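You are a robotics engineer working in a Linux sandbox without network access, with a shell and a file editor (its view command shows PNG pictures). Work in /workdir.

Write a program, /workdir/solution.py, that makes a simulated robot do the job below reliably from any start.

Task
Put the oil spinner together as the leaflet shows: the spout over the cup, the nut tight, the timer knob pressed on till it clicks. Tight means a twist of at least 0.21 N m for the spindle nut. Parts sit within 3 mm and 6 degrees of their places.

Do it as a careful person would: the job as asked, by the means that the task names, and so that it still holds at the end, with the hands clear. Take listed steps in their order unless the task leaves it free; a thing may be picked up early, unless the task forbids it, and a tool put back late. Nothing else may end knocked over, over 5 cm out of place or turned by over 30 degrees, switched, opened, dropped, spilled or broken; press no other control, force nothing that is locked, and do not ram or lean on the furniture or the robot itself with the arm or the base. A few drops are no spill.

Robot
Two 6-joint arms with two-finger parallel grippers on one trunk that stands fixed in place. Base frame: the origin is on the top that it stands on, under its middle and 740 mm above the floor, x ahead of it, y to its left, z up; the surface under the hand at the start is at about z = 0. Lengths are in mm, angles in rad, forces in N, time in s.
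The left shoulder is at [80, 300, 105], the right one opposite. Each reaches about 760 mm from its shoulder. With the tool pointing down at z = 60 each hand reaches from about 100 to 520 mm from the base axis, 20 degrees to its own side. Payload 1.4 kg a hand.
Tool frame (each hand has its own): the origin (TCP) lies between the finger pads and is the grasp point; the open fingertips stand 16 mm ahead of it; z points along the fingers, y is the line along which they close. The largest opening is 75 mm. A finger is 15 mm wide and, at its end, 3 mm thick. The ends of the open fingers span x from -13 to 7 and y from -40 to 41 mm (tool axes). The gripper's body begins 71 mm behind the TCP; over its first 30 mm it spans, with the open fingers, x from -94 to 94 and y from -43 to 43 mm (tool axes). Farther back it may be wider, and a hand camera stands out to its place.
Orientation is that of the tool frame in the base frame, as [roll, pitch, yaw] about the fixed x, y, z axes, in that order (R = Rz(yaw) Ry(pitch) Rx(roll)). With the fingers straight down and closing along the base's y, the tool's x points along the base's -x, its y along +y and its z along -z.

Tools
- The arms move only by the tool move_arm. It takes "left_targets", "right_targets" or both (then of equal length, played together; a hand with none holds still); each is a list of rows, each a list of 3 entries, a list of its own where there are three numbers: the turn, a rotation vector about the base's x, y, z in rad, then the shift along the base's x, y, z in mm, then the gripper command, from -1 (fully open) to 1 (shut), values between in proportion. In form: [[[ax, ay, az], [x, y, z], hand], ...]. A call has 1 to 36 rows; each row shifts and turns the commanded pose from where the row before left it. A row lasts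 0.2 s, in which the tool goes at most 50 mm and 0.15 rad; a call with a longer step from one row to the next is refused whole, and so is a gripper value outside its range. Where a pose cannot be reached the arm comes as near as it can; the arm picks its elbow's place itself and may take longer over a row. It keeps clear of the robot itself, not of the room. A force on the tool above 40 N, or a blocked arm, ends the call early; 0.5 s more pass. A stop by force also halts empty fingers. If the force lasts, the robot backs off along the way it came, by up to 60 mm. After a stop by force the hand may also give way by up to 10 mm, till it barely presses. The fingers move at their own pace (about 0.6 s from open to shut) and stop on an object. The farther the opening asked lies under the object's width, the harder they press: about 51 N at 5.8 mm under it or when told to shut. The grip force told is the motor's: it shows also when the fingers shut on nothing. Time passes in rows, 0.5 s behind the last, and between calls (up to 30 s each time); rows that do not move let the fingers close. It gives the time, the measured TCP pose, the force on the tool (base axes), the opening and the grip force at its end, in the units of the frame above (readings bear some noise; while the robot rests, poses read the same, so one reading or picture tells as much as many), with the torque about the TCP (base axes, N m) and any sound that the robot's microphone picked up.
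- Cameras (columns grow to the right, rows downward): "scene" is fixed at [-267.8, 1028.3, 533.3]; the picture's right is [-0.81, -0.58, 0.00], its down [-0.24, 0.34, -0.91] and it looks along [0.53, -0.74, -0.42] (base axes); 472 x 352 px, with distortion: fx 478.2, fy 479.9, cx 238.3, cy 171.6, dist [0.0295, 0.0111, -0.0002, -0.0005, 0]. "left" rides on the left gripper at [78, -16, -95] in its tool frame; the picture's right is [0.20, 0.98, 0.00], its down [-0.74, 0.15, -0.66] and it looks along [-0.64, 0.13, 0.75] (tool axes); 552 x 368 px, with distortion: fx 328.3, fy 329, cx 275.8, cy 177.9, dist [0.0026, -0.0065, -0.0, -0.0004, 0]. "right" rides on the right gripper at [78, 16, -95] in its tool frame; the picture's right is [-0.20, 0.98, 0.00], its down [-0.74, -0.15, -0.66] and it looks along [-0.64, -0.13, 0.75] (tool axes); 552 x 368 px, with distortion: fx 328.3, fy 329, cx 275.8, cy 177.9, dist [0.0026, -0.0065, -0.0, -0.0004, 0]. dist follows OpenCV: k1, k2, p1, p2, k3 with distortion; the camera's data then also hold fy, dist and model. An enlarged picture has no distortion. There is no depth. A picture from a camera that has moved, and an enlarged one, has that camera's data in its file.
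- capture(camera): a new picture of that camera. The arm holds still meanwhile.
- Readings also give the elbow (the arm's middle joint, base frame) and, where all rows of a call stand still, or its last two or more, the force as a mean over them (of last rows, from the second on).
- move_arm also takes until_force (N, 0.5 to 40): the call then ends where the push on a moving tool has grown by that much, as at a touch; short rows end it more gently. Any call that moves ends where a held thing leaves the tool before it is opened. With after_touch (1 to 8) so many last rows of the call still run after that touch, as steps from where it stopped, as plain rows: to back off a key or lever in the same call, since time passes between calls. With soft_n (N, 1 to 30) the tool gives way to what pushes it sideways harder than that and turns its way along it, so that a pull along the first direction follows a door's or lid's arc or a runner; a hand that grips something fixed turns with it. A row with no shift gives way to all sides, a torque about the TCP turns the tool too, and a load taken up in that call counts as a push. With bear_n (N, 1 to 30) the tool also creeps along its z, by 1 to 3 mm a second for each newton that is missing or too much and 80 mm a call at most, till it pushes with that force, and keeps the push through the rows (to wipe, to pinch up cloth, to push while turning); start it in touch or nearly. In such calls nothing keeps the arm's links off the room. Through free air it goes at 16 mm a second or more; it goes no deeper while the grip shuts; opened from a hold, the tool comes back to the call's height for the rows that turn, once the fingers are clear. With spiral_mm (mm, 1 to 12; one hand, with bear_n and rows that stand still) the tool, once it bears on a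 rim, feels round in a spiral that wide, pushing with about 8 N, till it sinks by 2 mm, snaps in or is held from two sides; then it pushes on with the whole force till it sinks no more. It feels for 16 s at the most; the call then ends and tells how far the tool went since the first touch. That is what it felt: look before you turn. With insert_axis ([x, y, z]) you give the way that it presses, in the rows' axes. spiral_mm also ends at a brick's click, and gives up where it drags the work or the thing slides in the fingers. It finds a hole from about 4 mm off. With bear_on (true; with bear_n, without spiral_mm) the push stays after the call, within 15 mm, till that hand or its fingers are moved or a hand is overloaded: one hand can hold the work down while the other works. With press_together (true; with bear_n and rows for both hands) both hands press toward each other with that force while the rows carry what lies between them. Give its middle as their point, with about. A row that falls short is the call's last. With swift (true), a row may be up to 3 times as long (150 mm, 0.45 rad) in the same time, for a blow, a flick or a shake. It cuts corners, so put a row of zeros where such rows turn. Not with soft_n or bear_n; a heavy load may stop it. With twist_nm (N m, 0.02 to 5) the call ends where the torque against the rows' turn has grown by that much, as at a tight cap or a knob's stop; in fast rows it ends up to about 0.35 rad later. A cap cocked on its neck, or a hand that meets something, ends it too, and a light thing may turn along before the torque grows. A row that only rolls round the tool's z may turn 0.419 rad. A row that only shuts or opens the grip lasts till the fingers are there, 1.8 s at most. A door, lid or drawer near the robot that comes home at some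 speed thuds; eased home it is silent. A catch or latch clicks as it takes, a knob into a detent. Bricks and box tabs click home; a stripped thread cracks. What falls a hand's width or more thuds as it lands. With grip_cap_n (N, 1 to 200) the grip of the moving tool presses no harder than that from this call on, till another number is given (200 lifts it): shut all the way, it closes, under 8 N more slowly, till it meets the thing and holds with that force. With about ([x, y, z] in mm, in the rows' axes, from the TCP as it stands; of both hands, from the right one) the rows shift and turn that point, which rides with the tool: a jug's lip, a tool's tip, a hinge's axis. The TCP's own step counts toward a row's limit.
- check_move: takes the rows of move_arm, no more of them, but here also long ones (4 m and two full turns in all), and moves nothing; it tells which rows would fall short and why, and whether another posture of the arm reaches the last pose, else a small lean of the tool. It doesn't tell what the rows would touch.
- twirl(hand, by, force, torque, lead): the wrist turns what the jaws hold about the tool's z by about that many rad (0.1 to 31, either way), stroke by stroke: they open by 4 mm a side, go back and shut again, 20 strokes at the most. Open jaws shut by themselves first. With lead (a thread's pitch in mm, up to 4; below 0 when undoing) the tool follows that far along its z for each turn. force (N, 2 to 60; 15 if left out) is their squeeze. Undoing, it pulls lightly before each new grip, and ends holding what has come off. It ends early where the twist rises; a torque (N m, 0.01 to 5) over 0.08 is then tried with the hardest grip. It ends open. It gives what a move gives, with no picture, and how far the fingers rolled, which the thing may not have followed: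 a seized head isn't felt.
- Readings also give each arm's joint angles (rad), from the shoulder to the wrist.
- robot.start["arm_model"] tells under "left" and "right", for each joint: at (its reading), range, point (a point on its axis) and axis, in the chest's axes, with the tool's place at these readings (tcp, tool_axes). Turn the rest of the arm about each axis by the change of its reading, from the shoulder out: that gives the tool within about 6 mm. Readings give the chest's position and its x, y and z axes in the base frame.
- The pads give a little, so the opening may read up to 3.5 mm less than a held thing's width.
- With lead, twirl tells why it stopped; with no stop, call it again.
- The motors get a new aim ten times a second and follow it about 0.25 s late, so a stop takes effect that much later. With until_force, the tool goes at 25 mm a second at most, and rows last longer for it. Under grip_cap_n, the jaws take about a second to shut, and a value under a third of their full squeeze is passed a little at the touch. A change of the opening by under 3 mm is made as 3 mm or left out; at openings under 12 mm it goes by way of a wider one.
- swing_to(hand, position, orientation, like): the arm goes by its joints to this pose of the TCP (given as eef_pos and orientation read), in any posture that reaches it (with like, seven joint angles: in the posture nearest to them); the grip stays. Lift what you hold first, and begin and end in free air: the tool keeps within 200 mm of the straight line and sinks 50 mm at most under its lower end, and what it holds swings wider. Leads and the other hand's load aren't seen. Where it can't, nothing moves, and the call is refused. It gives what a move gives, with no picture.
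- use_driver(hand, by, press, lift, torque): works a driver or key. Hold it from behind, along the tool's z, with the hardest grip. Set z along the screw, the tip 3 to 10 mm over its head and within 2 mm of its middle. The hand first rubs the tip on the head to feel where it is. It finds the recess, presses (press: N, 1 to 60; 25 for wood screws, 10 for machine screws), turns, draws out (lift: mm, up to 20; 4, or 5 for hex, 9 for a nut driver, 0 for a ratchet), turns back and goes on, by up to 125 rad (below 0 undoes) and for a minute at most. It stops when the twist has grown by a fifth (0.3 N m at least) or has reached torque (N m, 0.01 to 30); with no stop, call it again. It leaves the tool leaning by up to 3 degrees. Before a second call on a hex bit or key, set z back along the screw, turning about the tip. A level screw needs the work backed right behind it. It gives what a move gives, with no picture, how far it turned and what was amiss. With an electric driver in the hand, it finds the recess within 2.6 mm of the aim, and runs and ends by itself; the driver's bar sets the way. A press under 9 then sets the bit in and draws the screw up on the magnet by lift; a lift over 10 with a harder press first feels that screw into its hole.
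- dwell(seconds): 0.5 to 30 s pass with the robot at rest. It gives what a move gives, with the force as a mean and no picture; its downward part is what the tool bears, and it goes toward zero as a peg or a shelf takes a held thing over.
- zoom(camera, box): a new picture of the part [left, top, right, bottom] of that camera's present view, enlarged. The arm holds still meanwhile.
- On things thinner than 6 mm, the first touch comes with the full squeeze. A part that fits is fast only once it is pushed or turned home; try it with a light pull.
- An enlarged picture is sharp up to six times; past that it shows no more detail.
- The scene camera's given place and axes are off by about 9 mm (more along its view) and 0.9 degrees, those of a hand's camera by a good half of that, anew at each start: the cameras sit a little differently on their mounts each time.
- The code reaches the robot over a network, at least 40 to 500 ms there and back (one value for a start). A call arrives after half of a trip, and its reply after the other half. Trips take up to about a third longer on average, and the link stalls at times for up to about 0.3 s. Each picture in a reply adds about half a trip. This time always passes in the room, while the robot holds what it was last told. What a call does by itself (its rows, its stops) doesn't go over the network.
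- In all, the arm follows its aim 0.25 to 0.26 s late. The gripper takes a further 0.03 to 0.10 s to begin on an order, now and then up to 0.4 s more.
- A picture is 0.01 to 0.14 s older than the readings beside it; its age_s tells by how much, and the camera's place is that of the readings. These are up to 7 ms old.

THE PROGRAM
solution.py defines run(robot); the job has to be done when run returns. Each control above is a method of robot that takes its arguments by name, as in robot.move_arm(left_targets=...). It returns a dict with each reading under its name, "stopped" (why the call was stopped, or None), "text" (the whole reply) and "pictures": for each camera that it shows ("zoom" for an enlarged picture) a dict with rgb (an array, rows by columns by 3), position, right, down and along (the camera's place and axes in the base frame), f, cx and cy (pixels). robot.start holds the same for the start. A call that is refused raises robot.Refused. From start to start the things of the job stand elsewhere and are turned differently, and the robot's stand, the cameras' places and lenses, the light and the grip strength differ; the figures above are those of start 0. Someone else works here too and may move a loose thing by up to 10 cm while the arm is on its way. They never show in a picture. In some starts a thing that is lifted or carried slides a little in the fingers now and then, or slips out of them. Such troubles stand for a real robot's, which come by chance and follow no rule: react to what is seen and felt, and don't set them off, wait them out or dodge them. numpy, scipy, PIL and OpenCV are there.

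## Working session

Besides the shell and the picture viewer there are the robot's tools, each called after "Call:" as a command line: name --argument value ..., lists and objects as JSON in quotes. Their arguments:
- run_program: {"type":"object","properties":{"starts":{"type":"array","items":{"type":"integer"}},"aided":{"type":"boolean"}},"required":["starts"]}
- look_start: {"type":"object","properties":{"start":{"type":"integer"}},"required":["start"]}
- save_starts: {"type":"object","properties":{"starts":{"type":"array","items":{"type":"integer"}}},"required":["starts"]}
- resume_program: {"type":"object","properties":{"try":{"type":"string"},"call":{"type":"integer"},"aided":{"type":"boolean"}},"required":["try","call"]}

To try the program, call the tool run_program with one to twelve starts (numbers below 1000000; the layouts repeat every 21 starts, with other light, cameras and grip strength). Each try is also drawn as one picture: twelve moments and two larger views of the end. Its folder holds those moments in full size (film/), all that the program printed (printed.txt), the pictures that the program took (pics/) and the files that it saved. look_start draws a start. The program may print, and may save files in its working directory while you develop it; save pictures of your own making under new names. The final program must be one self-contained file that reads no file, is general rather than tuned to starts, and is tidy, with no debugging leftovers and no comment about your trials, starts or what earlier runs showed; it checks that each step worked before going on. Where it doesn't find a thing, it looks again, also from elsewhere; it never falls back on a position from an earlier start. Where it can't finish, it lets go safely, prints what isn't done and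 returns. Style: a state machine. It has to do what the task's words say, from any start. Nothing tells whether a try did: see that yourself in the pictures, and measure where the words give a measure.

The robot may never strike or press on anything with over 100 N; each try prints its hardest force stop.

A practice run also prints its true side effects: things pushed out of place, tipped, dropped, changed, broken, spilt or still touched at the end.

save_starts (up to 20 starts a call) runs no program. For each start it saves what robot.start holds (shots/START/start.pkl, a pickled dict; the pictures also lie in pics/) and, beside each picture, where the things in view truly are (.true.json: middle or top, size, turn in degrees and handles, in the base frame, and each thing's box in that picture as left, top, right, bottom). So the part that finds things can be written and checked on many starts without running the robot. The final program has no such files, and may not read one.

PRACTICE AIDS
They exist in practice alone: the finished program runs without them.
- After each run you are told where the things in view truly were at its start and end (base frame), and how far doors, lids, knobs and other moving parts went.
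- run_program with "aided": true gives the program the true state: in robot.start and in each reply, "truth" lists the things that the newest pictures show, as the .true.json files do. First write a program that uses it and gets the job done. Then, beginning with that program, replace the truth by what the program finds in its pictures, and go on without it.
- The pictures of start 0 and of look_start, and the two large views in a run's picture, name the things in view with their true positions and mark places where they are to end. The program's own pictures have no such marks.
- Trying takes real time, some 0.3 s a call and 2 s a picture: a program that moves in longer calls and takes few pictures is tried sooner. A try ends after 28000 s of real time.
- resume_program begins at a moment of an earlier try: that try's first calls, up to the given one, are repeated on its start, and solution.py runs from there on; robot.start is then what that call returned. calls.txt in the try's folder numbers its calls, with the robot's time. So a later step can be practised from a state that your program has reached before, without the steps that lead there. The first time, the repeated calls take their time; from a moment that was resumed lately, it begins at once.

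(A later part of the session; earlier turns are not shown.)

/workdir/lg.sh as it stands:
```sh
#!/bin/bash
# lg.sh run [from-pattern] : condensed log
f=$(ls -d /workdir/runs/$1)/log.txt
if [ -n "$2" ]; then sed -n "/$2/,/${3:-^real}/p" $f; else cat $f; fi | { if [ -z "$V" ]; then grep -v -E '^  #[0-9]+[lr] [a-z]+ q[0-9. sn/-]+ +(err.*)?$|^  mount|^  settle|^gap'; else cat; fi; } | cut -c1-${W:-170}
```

```bash
cd /workdir; for s in 2 18 6; do echo "--- $s"; ./lg.sh 020_start$s "== screw" "== choose" | head -70; done
```

```text
--- 2
== screw nut #248 t463
stroke left 45.0 24.000000000000007 -78.0
  #251l nut q0.72 s26 n74 7/8/7 REJ 
turn 0 False False 101 [0.3 0.5 4.1] F[ 0.1 -0.3 -0.2] T[-1.  9.  8.] [ 0.1  1.6 -2.   0.4  0.2 -0. ] ([284.0, 180.0, 226.0], -69.0, 0)
turn 1 False False 101 [0.3 0.5 3.7] F[ 0.2 -0.1  0.8] T[-2. 19.  5.] [ 0.6  0.9 -1.1  0.1  0.4 -0. ] ([284.0, 180.0, 225.0], -170.0, 0)
turn 2 False False 101 [0.3 0.5 3.3] F[-0.2 -0.6  0.6] T[ 2. 12.  8.] [ 0.7  0.5 -1.1  0.4  0.3 -0. ] ([284.0, 180.0, 225.0], 89.0, 0)
  #270 move_arm STOP stopped in row 6 (left hand): the torque grew by the amount asked; the commanded pose is now the measured one ['stopped in row 6 (left hand): the tor
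turn 3 False True 23 [0.3 0.5 3. ] F[-1.1  1.6  0.7] T[ 2. -5. -6.] [ 0.5 -0.4 -0.3 -0.  -0.5  0. ] ([284.0, 180.0, 225.0], 67.0, 0)
turn 4 True False 49 [0.3 0.4 3. ] F[-0.5 -1.9  0.4] T[ 2. 12.  5.] [ 0.6  1.3  0.2  0.  -0.4 -0. ] ([284.0, 180.0, 225.0], 19.0, 0)
  #280 move_arm STOP stopped in row 6 (left hand): the torque grew by the amount asked; the commanded pose is now the measured one ['stopped in row 6 (left hand): the tor
turn 5 False True 25 [0.3 0.4 2.8] F[-0.7  1.1  1.7] T[ 18.  18. -10.] [ 1.4 -0.2 -1.1 -0.6 -0.5  0. ] ([284.0, 180.0, 225.0], -7.0, 0)
turn 6 True False 49 [0.3 0.4 2.8] F[-0.9 -1.6 -1.3] T[ 7. -1.  7.] [-0.5  2.3 -1.9  0.3  0.1  0. ] ([284.0, 180.0, 224.0], -56.0, 0)
turn 7 False False 101 [0.3 0.4 2.6] F[-0.1  0.2  0.6] T[ 4. 28.  8.] [ 1.1  0.1  0.4 -0.4  0.1  0. ] ([284.0, 180.0, 224.0], -156.0, 0)
  #294 move_arm STOP stopped in row 9 (left hand): the torque grew by the amount asked; the commanded pose is now the measured one ['stopped in row 9 (left hand): the tor
turn 8 False True 47 [0.3 0.2 2.1] F[ 0.3  1.4 -0.7] T[ 4. 23. -9.] [ 0.2 -0.4 -0.  -0.1 -0.2  0. ] ([284.0, 180.0, 224.0], 157.0, 0)
turn 9 True False 49 [0.3 0.2 2. ] F[ 1.1 -0.2 -0.3] T[-17.  10.   5.] [ 1.   0.3  0.1  0.  -0.1 -0. ] ([284.0, 180.0, 224.0], 109.0, 0)
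  #303 move_arm STOP stopped in row 6 (left hand): the torque grew by the amount asked; the commanded pose is now the measured one ['stopped in row 6 (left hand): the tor
turn 10 False True 20 [0.3 0.2 1.8] F[-1.5  1.4  1.1] T[ 0.  6. -2.] [ 0.  -0.4  0.6 -0.2 -0.2  0. ] ([284.0, 180.0, 224.0], 89.0, 0)
turn 11 True False 50 [0.3 0.2 1.7] F[-0.4 -0.9 -2. ] T[14. 13.  4.] [ 0.2  1.6 -2.4  0.1 -0.   0. ] ([284.0, 180.0, 224.0], 38.0, 0)
  #312 move_arm STOP stopped in row 7 (left hand): the torque grew by the amount asked; the commanded pose is now the measured one ['stopped in row 7 (left hand): the tor
turn 12 False True 34 [0.3 0.2 1.5] F[-0.2  0.3  1.5] T[19. 24. -7.] [ 0.3  0.2 -0.4 -0.5 -0.5  0. ] ([284.0, 180.0, 223.0], 4.0, 0)
turn 13 True False 50 [0.3 0.2 1.4] F[ 0.3 -0.8  0.6] T[ 9. 17.  4.] [ 0.8  0.8  0.5 -0.4 -0.4 -0. ] ([284.0, 180.0, 223.0], -46.0, 0)
  #321 move_arm STOP stopped in row 6 (left hand): the torque grew by the amount asked; the commanded pose is now the measured one ['stopped in row 6 (left hand): the tor
turn 14 False True 19 [0.3 0.2 1.2] F[-1.3  0.4  1.6] T[23.  6. -7.] [-0.  -0.1  1.7 -1.  -1.1  0. ] ([284.0, 180.0, 223.0], -66.0, 0)
turn 15 True False 49 [0.3 0.2 1.1] F[-0.7 -1.5 -1.6] T[-2. 35.  4.] [ 0.5  1.  -1.9  0.1 -0.2 -0. ] ([284.0, 180.0, 223.0], -116.0, 0)
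  #330 move_arm STOP stopped in row 9 (left hand): the torque grew by the amount asked; the commanded pose is now the measured one ['stopped in row 9 (left hand): the tor
turn 16 False True 47 [0.3 0.3 0.9] F[-0.5  0.9 -0.1] T[ 7. 18. -2.] [-0.2  0.1 -0.9  0.1 -0.1 -0. ] ([284.0, 180.0, 223.0], -162.0, 0)
turn 17 True False 49 [0.3 0.3 0.7] F[0.4 1.3 0.1] T[-15.  37.   8.] [ 0.6  0.7  0.9 -0.3 -0.3 -0. ] ([284.0, 180.0, 223.0], 149.0, 0)
  #339 move_arm STOP stopped in row 7 (left hand): the torque grew by the amount asked; the commanded pose is now the measured one ['stopped in row 7 (left hand): the tor
turn 18 False True 31 [0.3 0.3 0.5] F[-1.   1.6  0.4] T[-2. -1. -3.] [ 0.1 -0.3 -1.2 -0.1 -0.1  0. ] ([284.0, 180.0, 223.0], 119.0, 0)
turn 19 True False 50 [0.3 0.3 0.4] F[-1.6 -1.7  0.7] T[10.  4.  7.] [ 1.   0.6 -0.2  0.  -0.4 -0. ] ([284.0, 180.0, 222.0], 70.0, 0)
  #349 move_arm STOP stopped in row 6 (left hand): the torque grew by the amount asked; the commanded pose is now the measured one ['stopped in row 6 (left hand): the tor
turn 20 False True 20 [0.3 0.2 0.4] F[0.2 0.8 2.2] T[23. 24. -4.] [ 0.8  0.2 -0.2 -0.3 -0.8  0. ] ([284.0, 180.0, 222.0], 49.0, 0)
turn 21 True False 49 [0.3 0.2 0.4] F[ 0.  -1.7 -0.5] T[ 7. 26.  8.] [ 0.5  1.4 -1.7  0.1 -0.   0. ] ([284.0, 180.0, 222.0], -1.0, 0)
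  #357 move_arm STOP stopped in row 6 (left hand): the torque grew by the amount asked; the commanded pose is now the measured one ['stopped in row 6 (left hand): the tor
turn 22 False True 21 [0.3 0.2 0.2] F[ 0.5  0.7 -0.1] T[16.  5. -6.] [ 0.1 -0.1  0.6 -0.4 -0.6  0. ] ([284.0, 180.0, 222.0], -22.0, 0)
== check nut #360 t682
anchor [-0.2  0.  -0.   0.   0.1  0.2]
CHECK nut {'drum', 'basket', 'nut'} [-1.8 -0.7  1.1 -2.3 -1.3  0.3]
== choose nut #363 t686
--- 18
== screw nut #395 t626
stroke left 59.99999999999999 11.999999999999991 -114.0
turn 0 False False 125 [ 0.5 -0.1  7. ] F[-2.2  0.1 -1.6] T[12. 11.  4.] [ 2.6  0.4 -2.4  0.2  0.5  0. ] ([330.0, -42.0, 226.0], -23.0, 0)
turn 1 False False 126 [ 0.5 -0.1  6.6] F[-2.9 -0.3 -0.3] T[14. 17.  3.] [ 2.5  0.1 -1.8  0.1  0.2 -0. ] ([330.0, -42.0, 225.0], -146.0, 0)
turn 2 False False 125 [ 0.5 -0.1  6.1] F[-2.4  0.2 -0.9] T[ 8. 14. 10.] [ 2.6  0.3 -1.4 -0.   0.1  0. ] ([330.0, -42.0, 225.0], 91.0, 0)
  #418 move_arm STOP stopped in row 5 (left hand): the torque grew by the amount asked; the commanded pose is now the measured one ['stopped in row 5 (left hand): the tor
turn 3 False True 8 [ 0.5 -0.1  5.7] F[ 0.8  0.6 -0.6] T[ 33.   2. -11.] [ 0.8 -0.8 -0.5 -0.6 -0.1  0. ] ([330.0, -42.0, 225.0], 84.0, 0)
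turn 4 True False 50 [ 0.2 -0.6  2.9] F[-1.3  0.1  0. ] T[ -3. -10.   5.] [ 2.1  1.   0.1 -0.1 -0.2 -0. ] ([330.0, -42.0, 224.0], 30.0, 0)
  #427 move_arm STOP stopped in row 5 (left hand): the torque grew by the amount asked; the commanded pose is now the measured one ['stopped in row 5 (left hand): the tor
turn 5 False True 7 [ 0.2 -0.6  2.7] F[-0.7  1.2 -1.8] T[ 9. -1. -5.] [-0.4 -1.3  0.8 -0.9  0.2 -0. ] ([330.0, -42.0, 224.0], 22.0, 0)
turn 6 True False 50 [ 0.2 -0.6  2.7] F[-2.1  1.  -0.1] T[-15. -16.   6.] [ 1.7  1.5 -2.2  0.4 -0.4  0. ] ([330.0, -42.0, 224.0], -30.0, 0)
  #436 move_arm STOP stopped in row 5 (left hand): the torque grew by the amount asked; the commanded pose is now the measured one ['stopped in row 5 (left hand): the tor
turn 7 False True 8 [ 0.2 -0.6  2.5] F[ 0.7  1.3 -1.6] T[21. -3. -8.] [ 0.1 -1.1  0.8 -0.9  0.  -0. ] ([330.0, -42.0, 224.0], -39.0, 0)
turn 8 True False 49 [ 0.2 -0.9  3.4] F[-1.3 -0.3 -0.6] T[16.  3.  7.] [ 1.8  1.  -1.4 -0.6 -0.4 -0. ] ([330.0, -42.0, 224.0], -89.0, 0)
  #446 move_arm STOP stopped in row 5 (left hand): the torque grew by the amount asked; the commanded pose is now the measured one ['stopped in row 5 (left hand): the tor
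turn 9 False True 9 [ 0.2 -0.9  3.2] F[1.1 0.1 0.7] T[21. -5. -4.] [ 0.1 -1.   0.2 -1.  -0.1  0. ] ([330.0, -42.0, 224.0], -100.0, 0)
turn 10 True False 49 [ 0.2 -0.9  3.2] F[-1.6  0.3  0.4] T[-15.  -4.   7.] [ 1.9  1.2 -1.5 -0.2 -0.5 -0. ] ([330.0, -42.0, 224.0], -151.0, 0)
  #455 move_arm STOP stopped in row 5 (left hand): the torque grew by the amount asked; the commanded pose is now the measured one ['stopped in row 5 (left hand): the tor
turn 11 False True 8 [ 0.2 -0.9  3. ] F[-1.1  1.6  0.6] T[ 4.  4. -5.] [-1.  -1.4 -0.8 -1.   0.3 -0. ] ([330.0, -42.0, 224.0], -158.0, 0)
turn 12 True False 49 [ 0.1 -1.2  3.3] F[-2.2  0.4 -0.5] T[-16.   1.   9.] [ 2.3 -0.5 -0.2 -0.6 -0.3 -0. ] ([330.0, -42.0, 224.0], 150.0, 0)
  #465 move_arm STOP stopped in row 5 (left hand): the torque grew by the amount asked; the commanded pose is now the measured one ['stopped in row 5 (left hand): the tor
turn 13 False True 8 [ 0.1 -1.2  3.1] F[0.3 0.8 0.1] T[24. -3. -6.] [ 1.6 -0.7 -1.2 -0.6  0.4 -0. ] ([330.0, -42.0, 224.0], 141.0, 0)
turn 14 True False 49 [ 0.1 -1.2  3.1] F[-1.3 -0.1  0.3] T[21.  6.  8.] [ 1.9  1.2 -2.1  0.  -0.2 -0. ] ([330.0, -42.0, 223.0], 88.0, 0)
  #474 move_arm STOP stopped in row 5 (left hand): the torque grew by the amount asked; the commanded pose is now the measured one ['stopped in row 5 (left hand): the tor
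turn 15 False True 11 [ 0.1 -1.2  2.9] F[-1.6  0.2 -0.7] T[ 6. -4. -2.] [ 0.1 -1.   0.2 -1.2 -0.1  0. ] ([330.0, -42.0, 223.0], 78.0, 0)
turn 16 True False 50 [-0.1 -1.1  1.6] F[-0.8 -1.2 -1.8] T[ 9. -6.  8.] [ 1.6  1.9 -1.1  0.  -0.7 -0. ] ([330.0, -42.0, 223.0], 27.0, 0)
  #484 move_arm STOP stopped in row 4 (left hand): the torque grew by the amount asked; the commanded pose is now the measured one ['stopped in row 4 (left hand): the tor
turn 17 False True 7 [-0.1 -1.1  1.5] F[0.8 1.1 0.3] T[ 27. -20.  -6.] [ 0.8 -0.5 -1.4 -1.2 -0.2  0. ] ([330.0, -42.0, 223.0], 20.0, 0)
turn 18 True False 50 [-0.1 -1.1  1.4] F[-1.8  1.7 -0.6] T[19.  5.  8.] [ 1.7  1.9 -1.1 -0.  -0.4 -0. ] ([330.0, -42.0, 223.0], -33.0, 0)
  #492 move_arm STOP stopped in row 5 (left hand): the torque grew by the amount asked; the commanded pose is now the measured one ['stopped in row 5 (left hand): the tor
turn 19 False True 10 [-0.1 -1.1  1.3] F[-0.5  1.1 -0.5] T[ 6. -4. -9.] [-0.1 -1.  -1.1 -0.7  0.4 -0. ] ([330.0, -42.0, 223.0], -43.0, 0)
turn 20 True False 49 [-0.1 -1.4  2.3] F[-1.5  1.6 -0.5] T[-14.  -3.   6.] [ 1.7  1.2 -2.4  0.2  0.1 -0. ] ([330.0, -42.0, 223.0], -94.0, 0)
  #502 move_arm STOP stopped in row 5 (left hand): the torque grew by the amount asked; the commanded pose is now the measured one ['stopped in row 5 (left hand): the tor
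turn 21 False True 8 [-0.1 -1.4  2.1] F[0.3 1.2 0. ] T[30. -2. -8.] [ 0.9 -0.8 -1.1 -0.9  0.2 -0. ] ([330.0, -42.0, 223.0], -102.0, 0)
turn 22 True False 50 [-0.1 -1.4  2.1] F[-1.7  0.2 -0.5] T[-15.   6.   5.] [ 2.   1.  -1.9 -0.2 -0.1 -0. ] ([330.0, -42.0, 223.0], -154.0, 0)
  #510 move_arm STOP stopped in row 4 (left hand): the torque grew by the amount asked; the commanded pose is now the measured one ['stopped in row 4 (left hand): the tor
turn 23 False True 6 [-0.1 -1.4  1.9] F[-0.5  0.9 -1. ] T[ 22. -16. -10.] [ 0.7 -0.8 -1.2 -0.7 -0.2  0. ] ([330.0, -42.0, 223.0], -159.0, 0)
turn 24 True False 49 [-0.3 -1.8  2. ] F[-1.7  0.3 -0.3] T[-10.  -5.   8.] [ 1.7  1.1 -1.6  0.1 -0.1  0. ] ([330.0, -42.0, 222.0], 150.0, 0)
  #519 move_arm STOP stopped in row 5 (left hand): the torque grew by the amount asked; the commanded pose is now the measured one ['stopped in row 5 (left hand): the tor
turn 25 False True 8 [-0.3 -1.8  1.8] F[1.3 1.3 0.2] T[28. -5. -7.] [-0.1 -0.8 -0.1 -0.8 -0.  -0. ] ([330.0, -42.0, 222.0], 142.0, 0)
turn 26 True False 49 [-0.3 -1.8  1.8] F[-1.9 -0.5  0.3] T[ 9. 10.  9.] [ 2.1  1.  -1.5 -0.2 -0.3 -0. ] ([330.0, -42.0, 222.0], 90.0, 0)
  #527 move_arm STOP stopped in row 4 (left hand): the torque grew by the amount asked; the commanded pose is now the measured one ['stopped in row 4 (left hand): the tor
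turn 27 False True 8 [-0.3 -1.8  1.6] F[-0.3  2.2  0.4] T[ 6. -4. -4.] [-0.6 -0.9 -0.3 -0.6 -0.1  0. ] ([330.0, -42.0, 222.0], 82.0, 0)
turn 28 True False 49 [-0.3 -2.   1.6] F[-2.4  3.   0. ] T[-22. -19.   5.] [ 1.7  1.1 -1.6 -0.  -0.2 -0. ] ([330.0, -42.0, 222.0], 30.0, 0)
  #537 move_arm STOP stopped in row 4 (left hand): the torque grew by the amount asked; the commanded pose is now the measured one ['stopped in row 4 (left hand): the tor
turn 29 False True 7 [-0.3 -2.   1.4] F[ 1.7 -0.3 -0.2] T[ 26. -10. -10.] [-0.2 -0.6 -1.2 -1.1 -0.2  0. ] ([330.0, -42.0, 222.0], 24.0, 0)
turn 30 True False 49 [-0.3 -2.   1.3] F[-1.8 -0.9 -0.3] T[25.  5.  9.] [ 2.   1.2 -1.7 -0.  -0.3 -0. ] ([330.0, -42.0, 222.0], -28.0, 0)
  #545 move_arm STOP stopped in row 4 (left hand): the torque grew by the amount asked; the commanded pose is now the measured one ['stopped in row 4 (left hand): the tor
turn 31 False True 6 [-0.3 -2.   1.2] F[-0.2  0.9  0.4] T[23. -9. -4.] [ 1.3 -0.7  0.4 -0.6 -0.1  0. ] ([330.0, -42.0, 222.0], -35.0, 0)
== check nut #548 t932
anchor [ 0.  -0.1  0.2 -0.2 -0.1  0. ]
CHECK nut {'lid', 'drum', 'basket', 'nut'} [ 1.2 -1.5  1.  -2.4 -1.3  0. ]
== choose nut #551 t936
--- 6
== screw nut #358 t702
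stroke left 65.0 41.99999999999999 -84.0
turn 0 False False 125 [0.3 0.4 6.4] F[-1.1 -0.6  0.3] T[ 7. 14.  5.] [ 1.   0.7 -2.2 -0.   0.3 -0. ] ([394.0, 165.0, 226.0], -67.0, 0)
turn 1 False False 126 [0.3 0.4 5.9] F[-0.6 -2.9 -1.4] T[ 4. 17.  4.] [ 1.3  0.7 -1.4 -0.2  0.3  0. ] ([394.0, 165.0, 225.0], 173.0, 0)
turn 2 False False 126 [0.3 0.4 5.5] F[-1.3 -1.8 -0.6] T[ 5. 12.  4.] [ 1.4  0.5 -2.1 -0.1  0.4  0. ] ([394.0, 165.0, 225.0], 52.0, 0)
  #378 move_arm STOP stopped in row 6 (left hand): the torque grew by the amount asked; the commanded pose is now the measured one ['stopped in row 6 (left hand): the tor
turn 3 False True 12 [0.3 0.4 5. ] F[0.1 0.1 0.3] T[23.  8. -7.] [ 1.2  0.2 -0.5 -0.5 -0.9  0. ] ([394.0, 165.0, 225.0], 45.0, 0)
turn 4 True False 50 [0.  0.3 5.6] F[-2.4 -1.  -1.2] T[ 13. -26.   6.] [ 0.2  2.1 -2.8  0.5 -0.1  0. ] ([394.0, 165.0, 225.0], -6.0, 0)
turn 5 False False 126 [0.  0.3 5.4] F[-0.4 -2.2  0.6] T[19. 13.  9.] [ 1.5  0.2 -2.6  0.5  0.6 -0. ] ([394.0, 165.0, 224.0], -131.0, 0)
  #392 move_arm STOP stopped in row 5 (left hand): the torque grew by the amount asked; the commanded pose is now the measured one ['stopped in row 5 (left hand): the tor
turn 6 False True 12 [0.  0.3 5. ] F[-1.   0.7 -0.8] T[ 6.  2. -7.] [ 1.7  0.4  2.6 -0.9 -1.4  0. ] ([394.0, 165.0, 224.0], -138.0, 0)
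turn 7 True False 50 [0.  0.3 4.9] F[-1.8 -1.4 -0.3] T[ 19. -12.   6.] [ 1.6  0.5 -0.   0.2 -0.4 -0. ] ([394.0, 165.0, 224.0], 169.0, 0)
  #403 move_arm STOP stopped in row 6 (left hand): the torque grew by the amount asked; the commanded pose is now the measured one ['stopped in row 6 (left hand): the tor
turn 8 False True 11 [0.1 0.  4.7] F[-0.2  0.3 -0.3] T[21. 10. -4.] [ 0.5  0.2 -2.2 -0.3 -0.4  0. ] ([394.0, 165.0, 224.0], 161.0, 0)
turn 9 True False 50 [0.1 0.  4.6] F[-3.9 -1.1 -1.8] T[17. -7.  8.] [-0.2  2.2 -1.8  0.7  0.1  0. ] ([394.0, 165.0, 224.0], 107.0, 0)
  #411 move_arm STOP stopped in row 7 (left hand): the torque grew by the amount asked; the commanded pose is now the measured one ['stopped in row 7 (left hand): the tor
turn 10 False True 17 [0.1 0.  4.5] F[-1.9  0.7  1.2] T[-4.  8. -4.] [ 1.7 -0.   0.  -0.7 -0.3 -0. ] ([394.0, 165.0, 224.0], 92.0, 0)
turn 11 True False 50 [0.1 0.  4.4] F[-1.3 -0.4  0.5] T[  2. -19.   6.] [ 1.4  0.7 -0.   0.4 -0.6 -0. ] ([394.0, 165.0, 223.0], 40.0, 0)
  #421 move_arm STOP stopped in row 6 (left hand): the torque grew by the amount asked; the commanded pose is now the measured one ['stopped in row 6 (left hand): the tor
turn 12 False True 14 [0. 0. 4.] F[0.5 0.1 0.4] T[23. 13. -5.] [ 0.9  0.   0.7 -0.5 -0.9  0. ] ([394.0, 165.0, 223.0], 27.0, 0)
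turn 13 True False 50 [0. 0. 4.] F[-2.1 -1.1 -0.1] T[18. -2.  9.] [ 0.5  1.5 -0.2  0.  -0.4 -0. ] ([394.0, 165.0, 223.0], -25.0, 0)
  #430 move_arm STOP stopped in row 5 (left hand): the torque grew by the amount asked; the commanded pose is now the measured one ['stopped in row 5 (left hand): the tor
turn 14 False True 10 [0.  0.  3.8] F[ 0.   1.  -0.3] T[22.  8. -8.] [ 1.8  0.7  0.4 -0.4 -1.2  0. ] ([394.0, 165.0, 223.0], -33.0, 0)
turn 15 True False 50 [0.  0.  3.7] F[-2.1 -0.6  0.2] T[ 12. -25.   6.] [ 0.4  1.7 -1.2  0.7  0.1  0. ] ([394.0, 165.0, 223.0], -85.0, 0)
turn 16 False False 126 [ 0.1 -0.   3.6] F[-1.3 -1.6  0.7] T[22.  5.  6.] [ 1.2  1.2 -2.8  0.3  0.6 -0. ] ([394.0, 165.0, 223.0], 151.0, 0)
  #445 move_arm STOP stopped in row 6 (left hand): the torque grew by the amount asked; the commanded pose is now the measured one ['stopped in row 6 (left hand): the tor
turn 17 False True 13 [ 0.1 -0.   3.1] F[-1.8  1.7  1.6] T[ 7.  6. -3.] [ 0.8 -0.4  0.2 -0.1 -0.3  0. ] ([394.0, 165.0, 223.0], 142.0, 0)
turn 18 True False 49 [ 0.1 -0.   3.1] F[-2.3 -0.5  0. ] T[ 7. -7.  8.] [ 0.7  1.4 -0.3  0.7 -0.5  0. ] ([394.0, 165.0, 222.0], 89.0, 0)
  #454 move_arm STOP stopped in row 6 (left hand): the torque grew by the amount asked; the commanded pose is now the measured one ['stopped in row 6 (left hand): the tor
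turn 19 False True 11 [ 0.1 -0.   2.9] F[0.2 0.6 1. ] T[25. 18. -7.] [ 1.4  0.3  0.4 -0.  -0.5  0. ] ([394.0, 165.0, 222.0], 79.0, 0)
turn 20 True False 50 [0.  0.  1.3] F[-0.7 -2.8  0.6] T[35. -7.  8.] [ 0.3  2.4 -1.2  0.5 -0.4  0. ] ([394.0, 165.0, 222.0], 26.0, 0)
  #464 move_arm STOP stopped in row 6 (left hand): the torque grew by the amount asked; the commanded pose is now the measured one ['stopped in row 6 (left hand): the tor
turn 21 False True 12 [0.  0.  1.1] F[0.  0.4 0.7] T[22.  7. -7.] [ 1.6  0.5  1.7 -0.6 -1.2  0. ] ([394.0, 165.0, 222.0], 14.0, 0)
turn 22 True False 50 [0. 0. 1.] F[-1.2 -0.6 -0.3] T[10. -1.  3.] [ 0.6  1.5 -0.9  0.3 -0.6 -0. ] ([394.0, 165.0, 222.0], -38.0, 0)
  #473 move_arm STOP stopped in row 6 (left hand): the torque grew by the amount asked; the commanded pose is now the measured one ['stopped in row 6 (left hand): the tor
turn 23 False True 16 [0.  0.  0.8] F[-0.2 -0.3  0.4] T[19. -2. -7.] [ 0.9  0.  -0.3 -0.5 -0.9  0. ] ([394.0, 165.0, 222.0], -52.0, 0)
turn 24 True False 50 [-0.2  0.   1.1] F[-0.2 -1.3 -0.4] T[12. -1.  9.] [ 0.2  2.6 -1.6  0.7  0.   0. ] ([394.0, 165.0, 222.0], -104.0, 0)
  #483 move_arm STOP stopped in row 6 (left hand): the torque grew by the amount asked; the commanded pose is now the measured one ['stopped in row 6 (left hand): the tor
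turn 25 False True 15 [-0.2  0.   0.9] F[-1.3  0.1 -0.4] T[17.  6. -7.] [ 0.9 -0.3  1.4 -0.6 -0.9  0. ] ([394.0, 165.0, 222.0], -113.0, 0)
turn 26 True False 50 [-0.2  0.   0.8] F[-2.4 -1.5 -1.2] T[ 17. -14.   4.] [ 0.6  1.9 -2.1  0.5 -0.   0. ] ([394.0, 165.0, 221.0], -165.0, 0)
  #492 move_arm STOP stopped in row 6 (left hand): the torque grew by the amount asked; the commanded pose is now the measured one ['stopped in row 6 (left hand): the tor
turn 27 False True 15 [-0.2  0.   0.6] F[-0.3  0.6  0.3] T[ 21.  11. -10.] [ 1.7  0.4  1.4 -0.3 -1.2  0. ] ([394.0, 165.0, 221.0], -176.0, 0)
turn 28 True False 49 [-0.6 -0.   0.7] F[-1.1 -1.1  0.1] T[18. -1.  6.] [ 0.2  2.3  0.4  0.3 -0.2  0. ] ([394.0, 165.0, 221.0], 135.0, 0)
  #502 move_arm STOP stopped in row 6 (left hand): the torque grew by the amount asked; the commanded pose is now the measured one ['stopped in row 6 (left hand): the tor
turn 29 False True 14 [-0.6 -0.   0.5] F[-2.3  1.5  2.7] T[ 0. 11. -4.] [ 1.6 -0.1  1.8 -0.6 -0.8  0. ] ([394.0, 165.0, 221.0], 128.0, 0)
turn 30 True False 50 [-0.6 -0.   0.5] F[-2.  -0.6 -0.5] T[  2. -14.   5.] [ 0.4  2.3 -1.8  0.6 -0.4  0. ] ([394.0, 165.0, 221.0], 71.0, 0)
  #513 move_arm STOP stopped in row 8 (left hand): the torque grew by the amount asked; the commanded pose is now the measured one ['stopped in row 8 (left hand): the tor
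turn 31 False True 23 [-0.6 -0.   0.3] F[-1.5  1.3  0.7] T[-6. 23. -2.] [ 0.4 -0.9  1.6 -0.5 -0.5  0. ] ([394.0, 165.0, 221.0], 50.0, 0)
nut: it is not on the spindle
== recover nut #517 t1053
== screw nut #518 t1055
stroke left 65.0 41.99999999999999 -84.0
  #520 move_arm STOP stopped in row 8 (left hand): the force on the tool passed its limit at 40 N (the readings are from after the stop); the commanded pose is now the me
nut: the left arm stopped: stopped in row 8 (left hand): the force on the tool passed its limit at 40 N (the readings are from after the stop); the commanded pose is now 
== recover nut #520 t1059
== screw nut #524 t1071
stroke left 65.0 41.99999999999999 -84.0
  #526 move_arm STOP stopped in row 8 (left hand): the force on the tool passed its limit at 40 N (the readings are from after the stop); the commanded pose is now the me
nut: the left arm stopped: stopped in row 8 (left hand): the force on the tool passed its limit at 40 N (the readings are from after the stop); the commanded pose is now 
== recover nut #526 t1075
== screw nut #529 t1080
stroke left 65.0 41.99999999999999 -84.0
  #531 move_arm STOP stopped in row 8 (left hand): the force on the tool passed its limit at 49 N (the readings are from after the stop); the commanded pose is now the me
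nut: the left arm stopped: stopped in row 8 (left hand): the force on the tool passed its limit at 49 N (the readings are from after the stop); the commanded pose is now 
== recover nut #531 t1083
== screw nut #534 t1089
stroke left 65.0 41.99999999999999 -84.0
  #536 move_arm STOP stopped in row 8 (left hand): the force on the tool passed its limit at 43 N (the readings are from after the stop); the commanded pose is now the me
nut: the left arm stopped: stopped in row 8 (left hand): the force on the tool passed its limit at 43 N (the readings are from after the stop); the commanded pose is now 
== recover nut #536 t1092
```

```bash
cd /workdir; cat dev/d_motion.py
```

```text
# ---------------------------------------------------------------- moving

STIFFNESS = np.array([80.0, 80.0, 80.0, 10.0, 10.0, 10.0])
FRICTION = np.array([4.5, 4.5, 4.5, 9.0, 8.5, 11.0]) / 1000
FRICTION_PER_TORQUE = np.array([0.0, 1.9, 1.85, 6.0, 15.0, 0.0]) / 1000
JOINT_SCATTER = 0.003
JOINT_CHOICES = np.arange(1, 64)[:, None] >> np.arange(6) & 1


class Trouble(Exception):
    """A step did not go as planned."""


def joint_reading(hand, reply):
    """The joint angles; the reading of the pose tells them more finely than their own."""
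    raw, side = reply[hand + "_joint angles"], SIDE[hand]
    coarse = np.array([-side * raw[0], raw[1], raw[3], raw[4], side * (raw[5] - PI / 2), side * raw[6]])
    fine = solve(hand, tool_reading(hand, reply))
    return fine if abs(fine - coarse).max() < 0.01 else coarse


def tool_reading(hand, reply):
    return frame(reply[hand + "_eef_pos"], Rotation.from_euler("xyz", reply[hand + "_orientation"]).as_matrix())


def between(start, end, count):
    """Poses on the straight way from one pose to another."""
    shares = np.linspace(0, 1, count)[:, None]
    spin = Rotation.from_matrix(end[:3, :3] @ start[:3, :3].T).as_rotvec()
    return frame(start[:3, 3] + shares * (end[:3, 3] - start[:3, 3]),
                 Rotation.from_rotvec(shares * spin).as_matrix() @ start[:3, :3])


def offset(poses, goal):
    """How far poses are from a goal: the shift of the origin and the turn, in the outer frame's axes."""
    spin = Rotation.from_matrix(poses[..., :3, :3] @ goal[:3, :3].T).as_rotvec()
    return np.concatenate([poses[..., :3, 3] - goal[:3, 3], spin], -1)


def steps_of(poses):
    return (Rotation.from_matrix(poses[1:, :3, :3] @ np.swapaxes(poses[:-1, :3, :3], 1, 2)).as_rotvec(),
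            np.diff(poses[:, :3, 3], axis=0))


class Arm:
    """One arm. Its joints are soft and sticky, so each command leads the wanted angle by the friction."""

    def __init__(self, hand, robot, world, rng):
        self.hand, self.robot, self.world, self.rng = hand, robot, world, rng
        self.command = world.joints[hand].copy()
        self.bias, self.extra_friction, self.command_doubt = np.zeros((3, 6))
        self.sounds, self.adrift = "", False
        self.grip, self.touching, self.leaning = -1.0, False, 0
        self.reply = robot.start
        self.home = home(hand)

    @property
    def joints(self):
        return self.world.joints[self.hand]

    @property
    def tool(self):
        return self.world.tool(self.hand)

    @property
    def gap(self):
        return self.world.gap[self.hand]

    def solve(self, pose):
        return self.world.solve(self.hand, pose)

    def yielding(self, q):
        """How far a command must lead the joints to bear the load, and how much more it takes to move them."""
        bare, loaded = (gravity_torques(self.hand, q, load) for load in ((0, np.zeros(3)), self.world.load(self.hand)))
        return self.bias + (bare - loaded) / STIFFNESS, FRICTION + FRICTION_PER_TORQUE * abs(loaded) + self.extra_friction

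    def slopes(self, measure):
        """Some measure of the tool's pose, and how it changes with each joint."""
        values = measure(self.world.forward(self.hand, self.joints + 1e-4 * np.vstack([np.zeros(6), np.eye(6)])))
        return values[0], (values[1:] - values[0]).T / 1e-4

    def note(self, reply):
        self.reply = reply
        self.sounds += " ".join(re.findall(r"heard: (.*)", reply["text"]))
        for hand in HANDS:
            self.world.read(hand, joint_reading(hand, reply), reply[hand + "_finger_gap"])

    def send(self, commands, **options):
        """Plays joint commands."""
        commands = np.vstack([self.command, np.clip(commands, JOINT_LOW + 0.003, JOINT_HIGH - 0.003)])
        rows, aims = [], []
        for index, (spin, shift) in enumerate(zip(*steps_of(forward(self.hand, commands)))):
            parts = int(max(np.linalg.norm(spin) / 0.148, np.linalg.norm(shift) / 49)) + 1
            rows += [[(spin / parts).tolist(), (shift / parts).tolist(), self.grip]] * parts
            aims += list(np.linspace(commands[index], commands[index + 1], parts + 1)[1:])
        before = self.joints
        for first in range(0, len(rows), 36):
            self.note(self.robot.move_arm(**{self.hand + "_targets": rows[first:first + 36]}, **options))
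            text = self.reply["text"]
            self.command = aims[first:first + 36][-1]
            short = re.search(r"out of reach.*?row (\d+)", text)
            if self.reply["stopped"] or short:
                self.command = aims[first + int(short[1]) - 1] if short else self.joints + self.yielding(self.joints)[0]
                self.command_doubt[:], self.adrift = 0.04 ** 2, True
                raise Trouble(f"the {self.hand} arm stopped: {self.reply['stopped'] or 'out of reach'}")
            leant = re.search(self.hand + r" [\w ]*leant on something, up to (\d+)", text)
            if leant and int(leant[1]) > self.leaning + 2:
                self.leaning = int(leant[1])
                raise Trouble(f"the {self.hand} arm met something")
            self.leaning *= bool(leant)
        if not self.touching:
            self.learn(commands, self.joints - before)

    def learn(self, commands, moved):
        """Learns from the lag that a free move has left. After a stop, the robot's own aim is what is in doubt."""
        way = np.zeros(6)
        for step in np.diff(commands, axis=0):
            way = np.where(abs(step) > 0.001, np.sign(step), way)
        sag, friction = self.yielding(self.joints)
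        lag = self.command - self.joints - sag
        slid = moved * way > JOINT_SCATTER
        news = np.where(slid, lag - friction * way, lag - np.clip(lag, -friction, friction))
        blame = self.command_doubt / (self.command_doubt + 0.006 ** 2)
        self.command = self.command - blame * news
        self.command_doubt *= 1 - blame * slid
        self.bias += 0.3 * (1 - blame) * news
        self.extra_friction += 0.06 * (1 - blame) * slid * way * news.clip(-0.01, 0.01)
        self.extra_friction = self.extra_friction.clip(-0.6 * FRICTION, 3 * FRICTION)

    def commands_for(self, path, pace):
        """Commands that take the joints along a path at up to pace mm a row, eased at both ends."""
        spins, shifts = steps_of(forward(self.hand, path))
        cost = np.max([np.linalg.norm(spins, axis=1) * 310, np.linalg.norm(shifts, axis=1),
                       abs(np.diff(path, axis=0)).max(1) * 250], axis=0) / pace + 1e-6
        marks = np.concatenate([[0], np.cumsum(cost)])
        count = int(np.ceil(marks[-1])) + 2
        index = np.arange(count)
        speed = np.minimum(np.minimum(index + 1, count - index), 3.0)
        times = np.concatenate([[0], np.cumsum(speed)]) / speed.sum() * marks[-1]
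        wanted = np.column_stack([np.interp(times, marks, path[:, k]) for k in range(6)])
        still = np.ptp(path, axis=0) < JOINT_SCATTER
        wanted[:, still] = path[0, still]
        sag, friction = self.yielding(wanted)
        leads = [np.clip((self.command - wanted[0] - sag[0]) / friction[0], -1, 1) * ~still]
        for step in np.diff(wanted, axis=0):
            leads.append(np.clip(leads[-1] + step / 0.001, -1, 1))
        commands = wanted + sag + friction * leads
        return np.vstack([commands[1:], commands[-1]])

    def follow(self, path, pace=40.0, **options):
        self.send(self.commands_for(np.vstack([self.joints, path]), pace), **options)

    def twist(self, path, pace, torque):
        """Follows a path that turns what the fingers hold; tells whether a rise of the twist ended it."""
        try:
            self.follow(path, pace, twist_nm=torque)
        except Trouble:
            if "left the tool" in (self.reply["stopped"] or "left the tool"):
                raise
            return True
        return False

    def line(self, pose, pace=15.0):
        path = self.solve(between(self.tool, pose, 12))[1:]
        if joint_room(path[2:]).min() < 0:
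            raise Trouble(f"the {self.hand} arm cannot reach there")
        self.follow(path, pace)

    def settle(self, goal, tolerance, held=np.eye(4), tries=8):
        """Brings a frame that rides with the tool to a goal, within a tolerance (a twist) if it can.

        Every joint that moves comes to rest a little off, so the last corrections use as few as will do.
        """
        if np.linalg.norm(offset(self.tool @ held, goal) / np.maximum(spread(9, 5), tolerance)) > 1:
            self.line(goal @ inverse(held))
        for attempt in range(tries):
            miss, slopes = self.slopes(lambda tools: offset(tools @ held, goal) / tolerance)
            LOG("  settle", miss * tolerance * DG)
            if miss @ miss < 1 + attempt / 8:
                return
            slopes = slopes * JOINT_CHOICES[:, None]
            back = np.swapaxes(slopes, 1, 2)
            steps = -np.linalg.solve(back @ slopes + 40 * np.eye(6), back @ miss[:, None])
            left = ((miss + (slopes @ steps)[..., 0]) ** 2).sum(1) + JOINT_SCATTER ** 2 * (slopes ** 2).sum((1, 2))
            step = steps[np.argmin(left + 100 * (joint_room(self.joints + steps[..., 0]) < 0.004)), :, 0]
            sag, friction = self.yielding(self.joints)
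            self.send([self.joints + step + sag + friction * np.sign(step.round(4))] * 2)

    def push(self, joints, point, force):
        """Presses a point of the tool straight down with some force, from joint angles at which it just touches."""
        lead = -force / 1000 * self.slopes(lambda tools: apply(tools, [point])[:, 0])[1][2] / STIFFNESS
        sag, friction = self.yielding(joints)
        command = joints + sag + lead + np.clip(lead, -friction, friction)
        self.send([(self.command + command) / 2, command, command])

    def open(self, gap=FULL_GAP):
        grip = float(np.clip(1 - 2 * gap / FULL_GAP, -1, 1))
        if grip != self.grip:
            self.grip = grip
            self.send([self.command])

    def close(self, force):
        self.grip = 1.0
        for _ in range(3):
            gap = self.gap
            self.send([self.command] * 2, grip_cap_n=float(force))
            if self.reply[self.hand + "_gripper_force"] > 0.6 * min(force, 40) or abs(self.gap - gap) < 0.3:
                return

    def held(self):
        name = self.world.held(self.hand)
        return name and (name, self.world.poses[name])

    def waypoints(self, goal, floor, margin):
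        """Free joint angles that may lie on a way to a goal, the shorter detours first."""
        start, held, count = self.joints, self.held(), 1500
        swing = self.rng.uniform(min(start[0], goal[0]) - 0.4, max(start[0], goal[0]) + 0.4, count)
        reach, heading = self.rng.uniform(150, 540, count), swing + self.rng.normal(0, 0.6, count)
        places = root(self.hand) + np.column_stack([reach * np.cos(swing), reach * np.sin(swing),
                                                    self.rng.uniform(20, 340, count)])
        if held:
            rot = inverse(held[1])[:3, :3]
            rot = turn(2, heading - np.arctan2(-rot[0, 1], rot[1, 1])) @ turn(1, -self.rng.normal(0, 0.1, count)) @ rot
        else:
            rot = attitude(heading, self.rng.uniform(0, 1.3, count))
        mixes = start + self.rng.random((count, 1)) * (goal - start) + self.rng.normal(0, 0.3, (count, 6))
        vias = np.vstack([self.solve(frame(places, rot)), mixes])
        vias = vias[joint_room(vias) > 0.08]
        vias = vias[np.argsort(np.linalg.norm(vias - start, axis=1) + np.linalg.norm(vias - goal, axis=1))]
        vias = np.vstack([vias[:500], vias[500::5]])
        return vias[self.world.clearance(self.hand, vias, held=held, floor=floor) > margin + 4]

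    def route(self, goal, floor, margin):
        """Joint poses that lead to a goal and keep a margin, but for near their ends; None if none are found."""
        start, held, world = self.joints, self.held(), self.world
        ends = np.array([start, goal])
        tight = world.clearance(self.hand, ends, held=held, floor=floor) - 2.5

        def advance(begin, end):
            """How far the straight way between two joint poses is free."""
            path = np.linspace(begin, end, int(abs(end - begin).max() / 0.045) + 3)[1:]
            wanted = np.minimum(margin, (tight + 40 * abs(path[:, None] - ends).max(-1)).min(1))
            free = world.clearance(self.hand, path, held=held, floor=floor) >= wanted
            if held:
                tilts = tilt_of(world.forward(self.hand, np.vstack([start, path])) @ held[1])
                free &= tilts[1:] < max(SHAPES[held[0]].most_tilt * DEG, tilts[0] + 5 * DEG)
            return np.vstack([begin, path])[np.argmin(np.append(free, False))]

        def joined(begin, end):
            return np.allclose(advance(begin, end), end)

        def grow(tree, aim):
            branch = min(tree, key=lambda way: np.linalg.norm(way[-1] - aim))
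            tree.append(branch + [advance(branch[-1], aim)])
            return tree[-1]

        if joined(start, goal):
            return [start, goal]
        vias = self.waypoints(goal, floor, margin)
        for via in np.vstack([vias[:20], vias[20::max(len(vias) // 25, 1)]]):
            if joined(start, via) and joined(via, goal):
                return [start, via, goal]
        trees = [[start]], [[goal]]
        for index, via in enumerate(self.rng.permutation(vias)[:120]):
            first = grow(trees[index % 2], via)
            second = grow(trees[1 - index % 2], first[-1])
            if np.allclose(first[-1], second[-1]):
                way = second + first[-2::-1] if index % 2 else first + second[-2::-1]
                for here in range(len(way)):
                    skips = (there for there in range(len(way) - 1, here + 1, -1) if joined(way[here], way[there]))
                    del way[here + 1:next(skips, here + 1)]
                return way
        return None

    def travel(self, goal):
        """Goes to joint angles through free air; tells whether it found a way."""
        route = self.route(goal, self.world.unexplored, 18) or self.route(goal, self.world.unexplored, 8)
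        if not route:
            return False
        for corner in route[1:]:
            self.follow(np.linspace(self.joints, corner, 12)[1:], 28.0 if self.world.held(self.hand) else 42.0)
        if self.adrift and not self.held() and self.world.clearance(self.hand, self.joints[None])[0] > 35:
            self.anchor()
        return True

    def anchor(self):
        """Sets the robot's aim outright; since a stop it has been known only roughly."""
        pose, self.adrift = forward(self.hand, self.joints), False
        self.command, self.bias, self.command_doubt = self.joints.copy(), np.zeros(6), np.zeros(6)
        self.note(self.robot.swing_to(hand=self.hand, position=pose[:3, 3].tolist(),
                                      orientation=Rotation.from_matrix(pose[:3, :3]).as_euler("xyz").tolist(),
                                      like=list(self.reply[self.hand + "_joint angles"])))
        LOG("anchor", (self.joints - self.command) / DEG)

    def withdraw(self):
        """Backs away from what is near, by the freest of a few short ways."""
        for _ in range(4):
            start, tool = self.joints, self.tool
            if self.world.clearance(self.hand, start[None], held=self.held())[0] > 18:
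                return
            shifts = [30 * (up * UP - back * tool[:3, 2]) for up, back in ((1, 0), (0.6, 0.6), (0, 1), (-0.3, 1.2))]
            paths = [self.solve(between(tool, shifted(tool, shift), 7)) for shift in shifts]
            paths += [np.linspace(start, start + step, 7) for step in ([0, -0.09, 0, 0, 0, 0], [0, 0, -0.1, 0, 0, 0])]
            paths = [path for path in paths if joint_room(path[3:]).min() > 0.005]
            if not paths:
                return
            free = [self.world.clearance(self.hand, path[1:], held=self.held()) for path in paths]
            self.follow(paths[int(np.argmax([row.min() + 0.2 * min(row[-1], 20) for row in free]))][1:], 12)

    def go(self, poses):
        """Goes to the first of some poses that leaves room enough, else to the roomiest; tells whether it could."""
        joints = self.solve(np.array(poses))
        free = np.minimum(self.world.clearance(self.hand, joints, held=self.held()), 400 * joint_room(joints))
        best = free.clip(None, 20).argmax()
        return joint_room(joints[best]) > 0.01 and self.travel(joints[best])

    @property
    def parked(self):
        return abs(self.home - self.joints).max() < 0.1

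    def park(self):
        if not self.parked and not self.travel(self.home):
            self.withdraw()
            if not self.travel(self.home):
                raise Trouble(f"the {self.hand} arm finds no way back")

    def clear_away(self):
        self.open(min(self.gap + 20, FULL_GAP))
        self.withdraw()
        self.park()
```

```bash
cd /workdir; for s in 3 5 14 8 7 19 17; do echo "--- $s"; ./lg.sh 020_start$s "== screw" "== choose" | grep -E "^(turn|stroke)" | awk '{print}' | sed -E 's/\(\[[0-9.-]+, [0-9.-]+, /(/; s/\] \[[^]]*\] \(/] (/' | (head -1; echo ...; cat) | cut -c1-110 | tail -26; done
```

```text
--- 3
stroke left 59.99999999999999 0.0 -119.99999999999999
...
--- 5
stroke left 50.0 23.999999999999996 -102.0
...
--- 14
stroke right 55.0 90.0 -29.999999999999996
...
--- 8
stroke left 45.0 35.999999999999986 -84.0
...
--- 7
stroke right 55.0 119.99999999999999 0.0
...
--- 19
stroke left 45.0 30.000000000000004 -84.0
...
--- 17
stroke right 50.0 119.99999999999999 0.0
...
```

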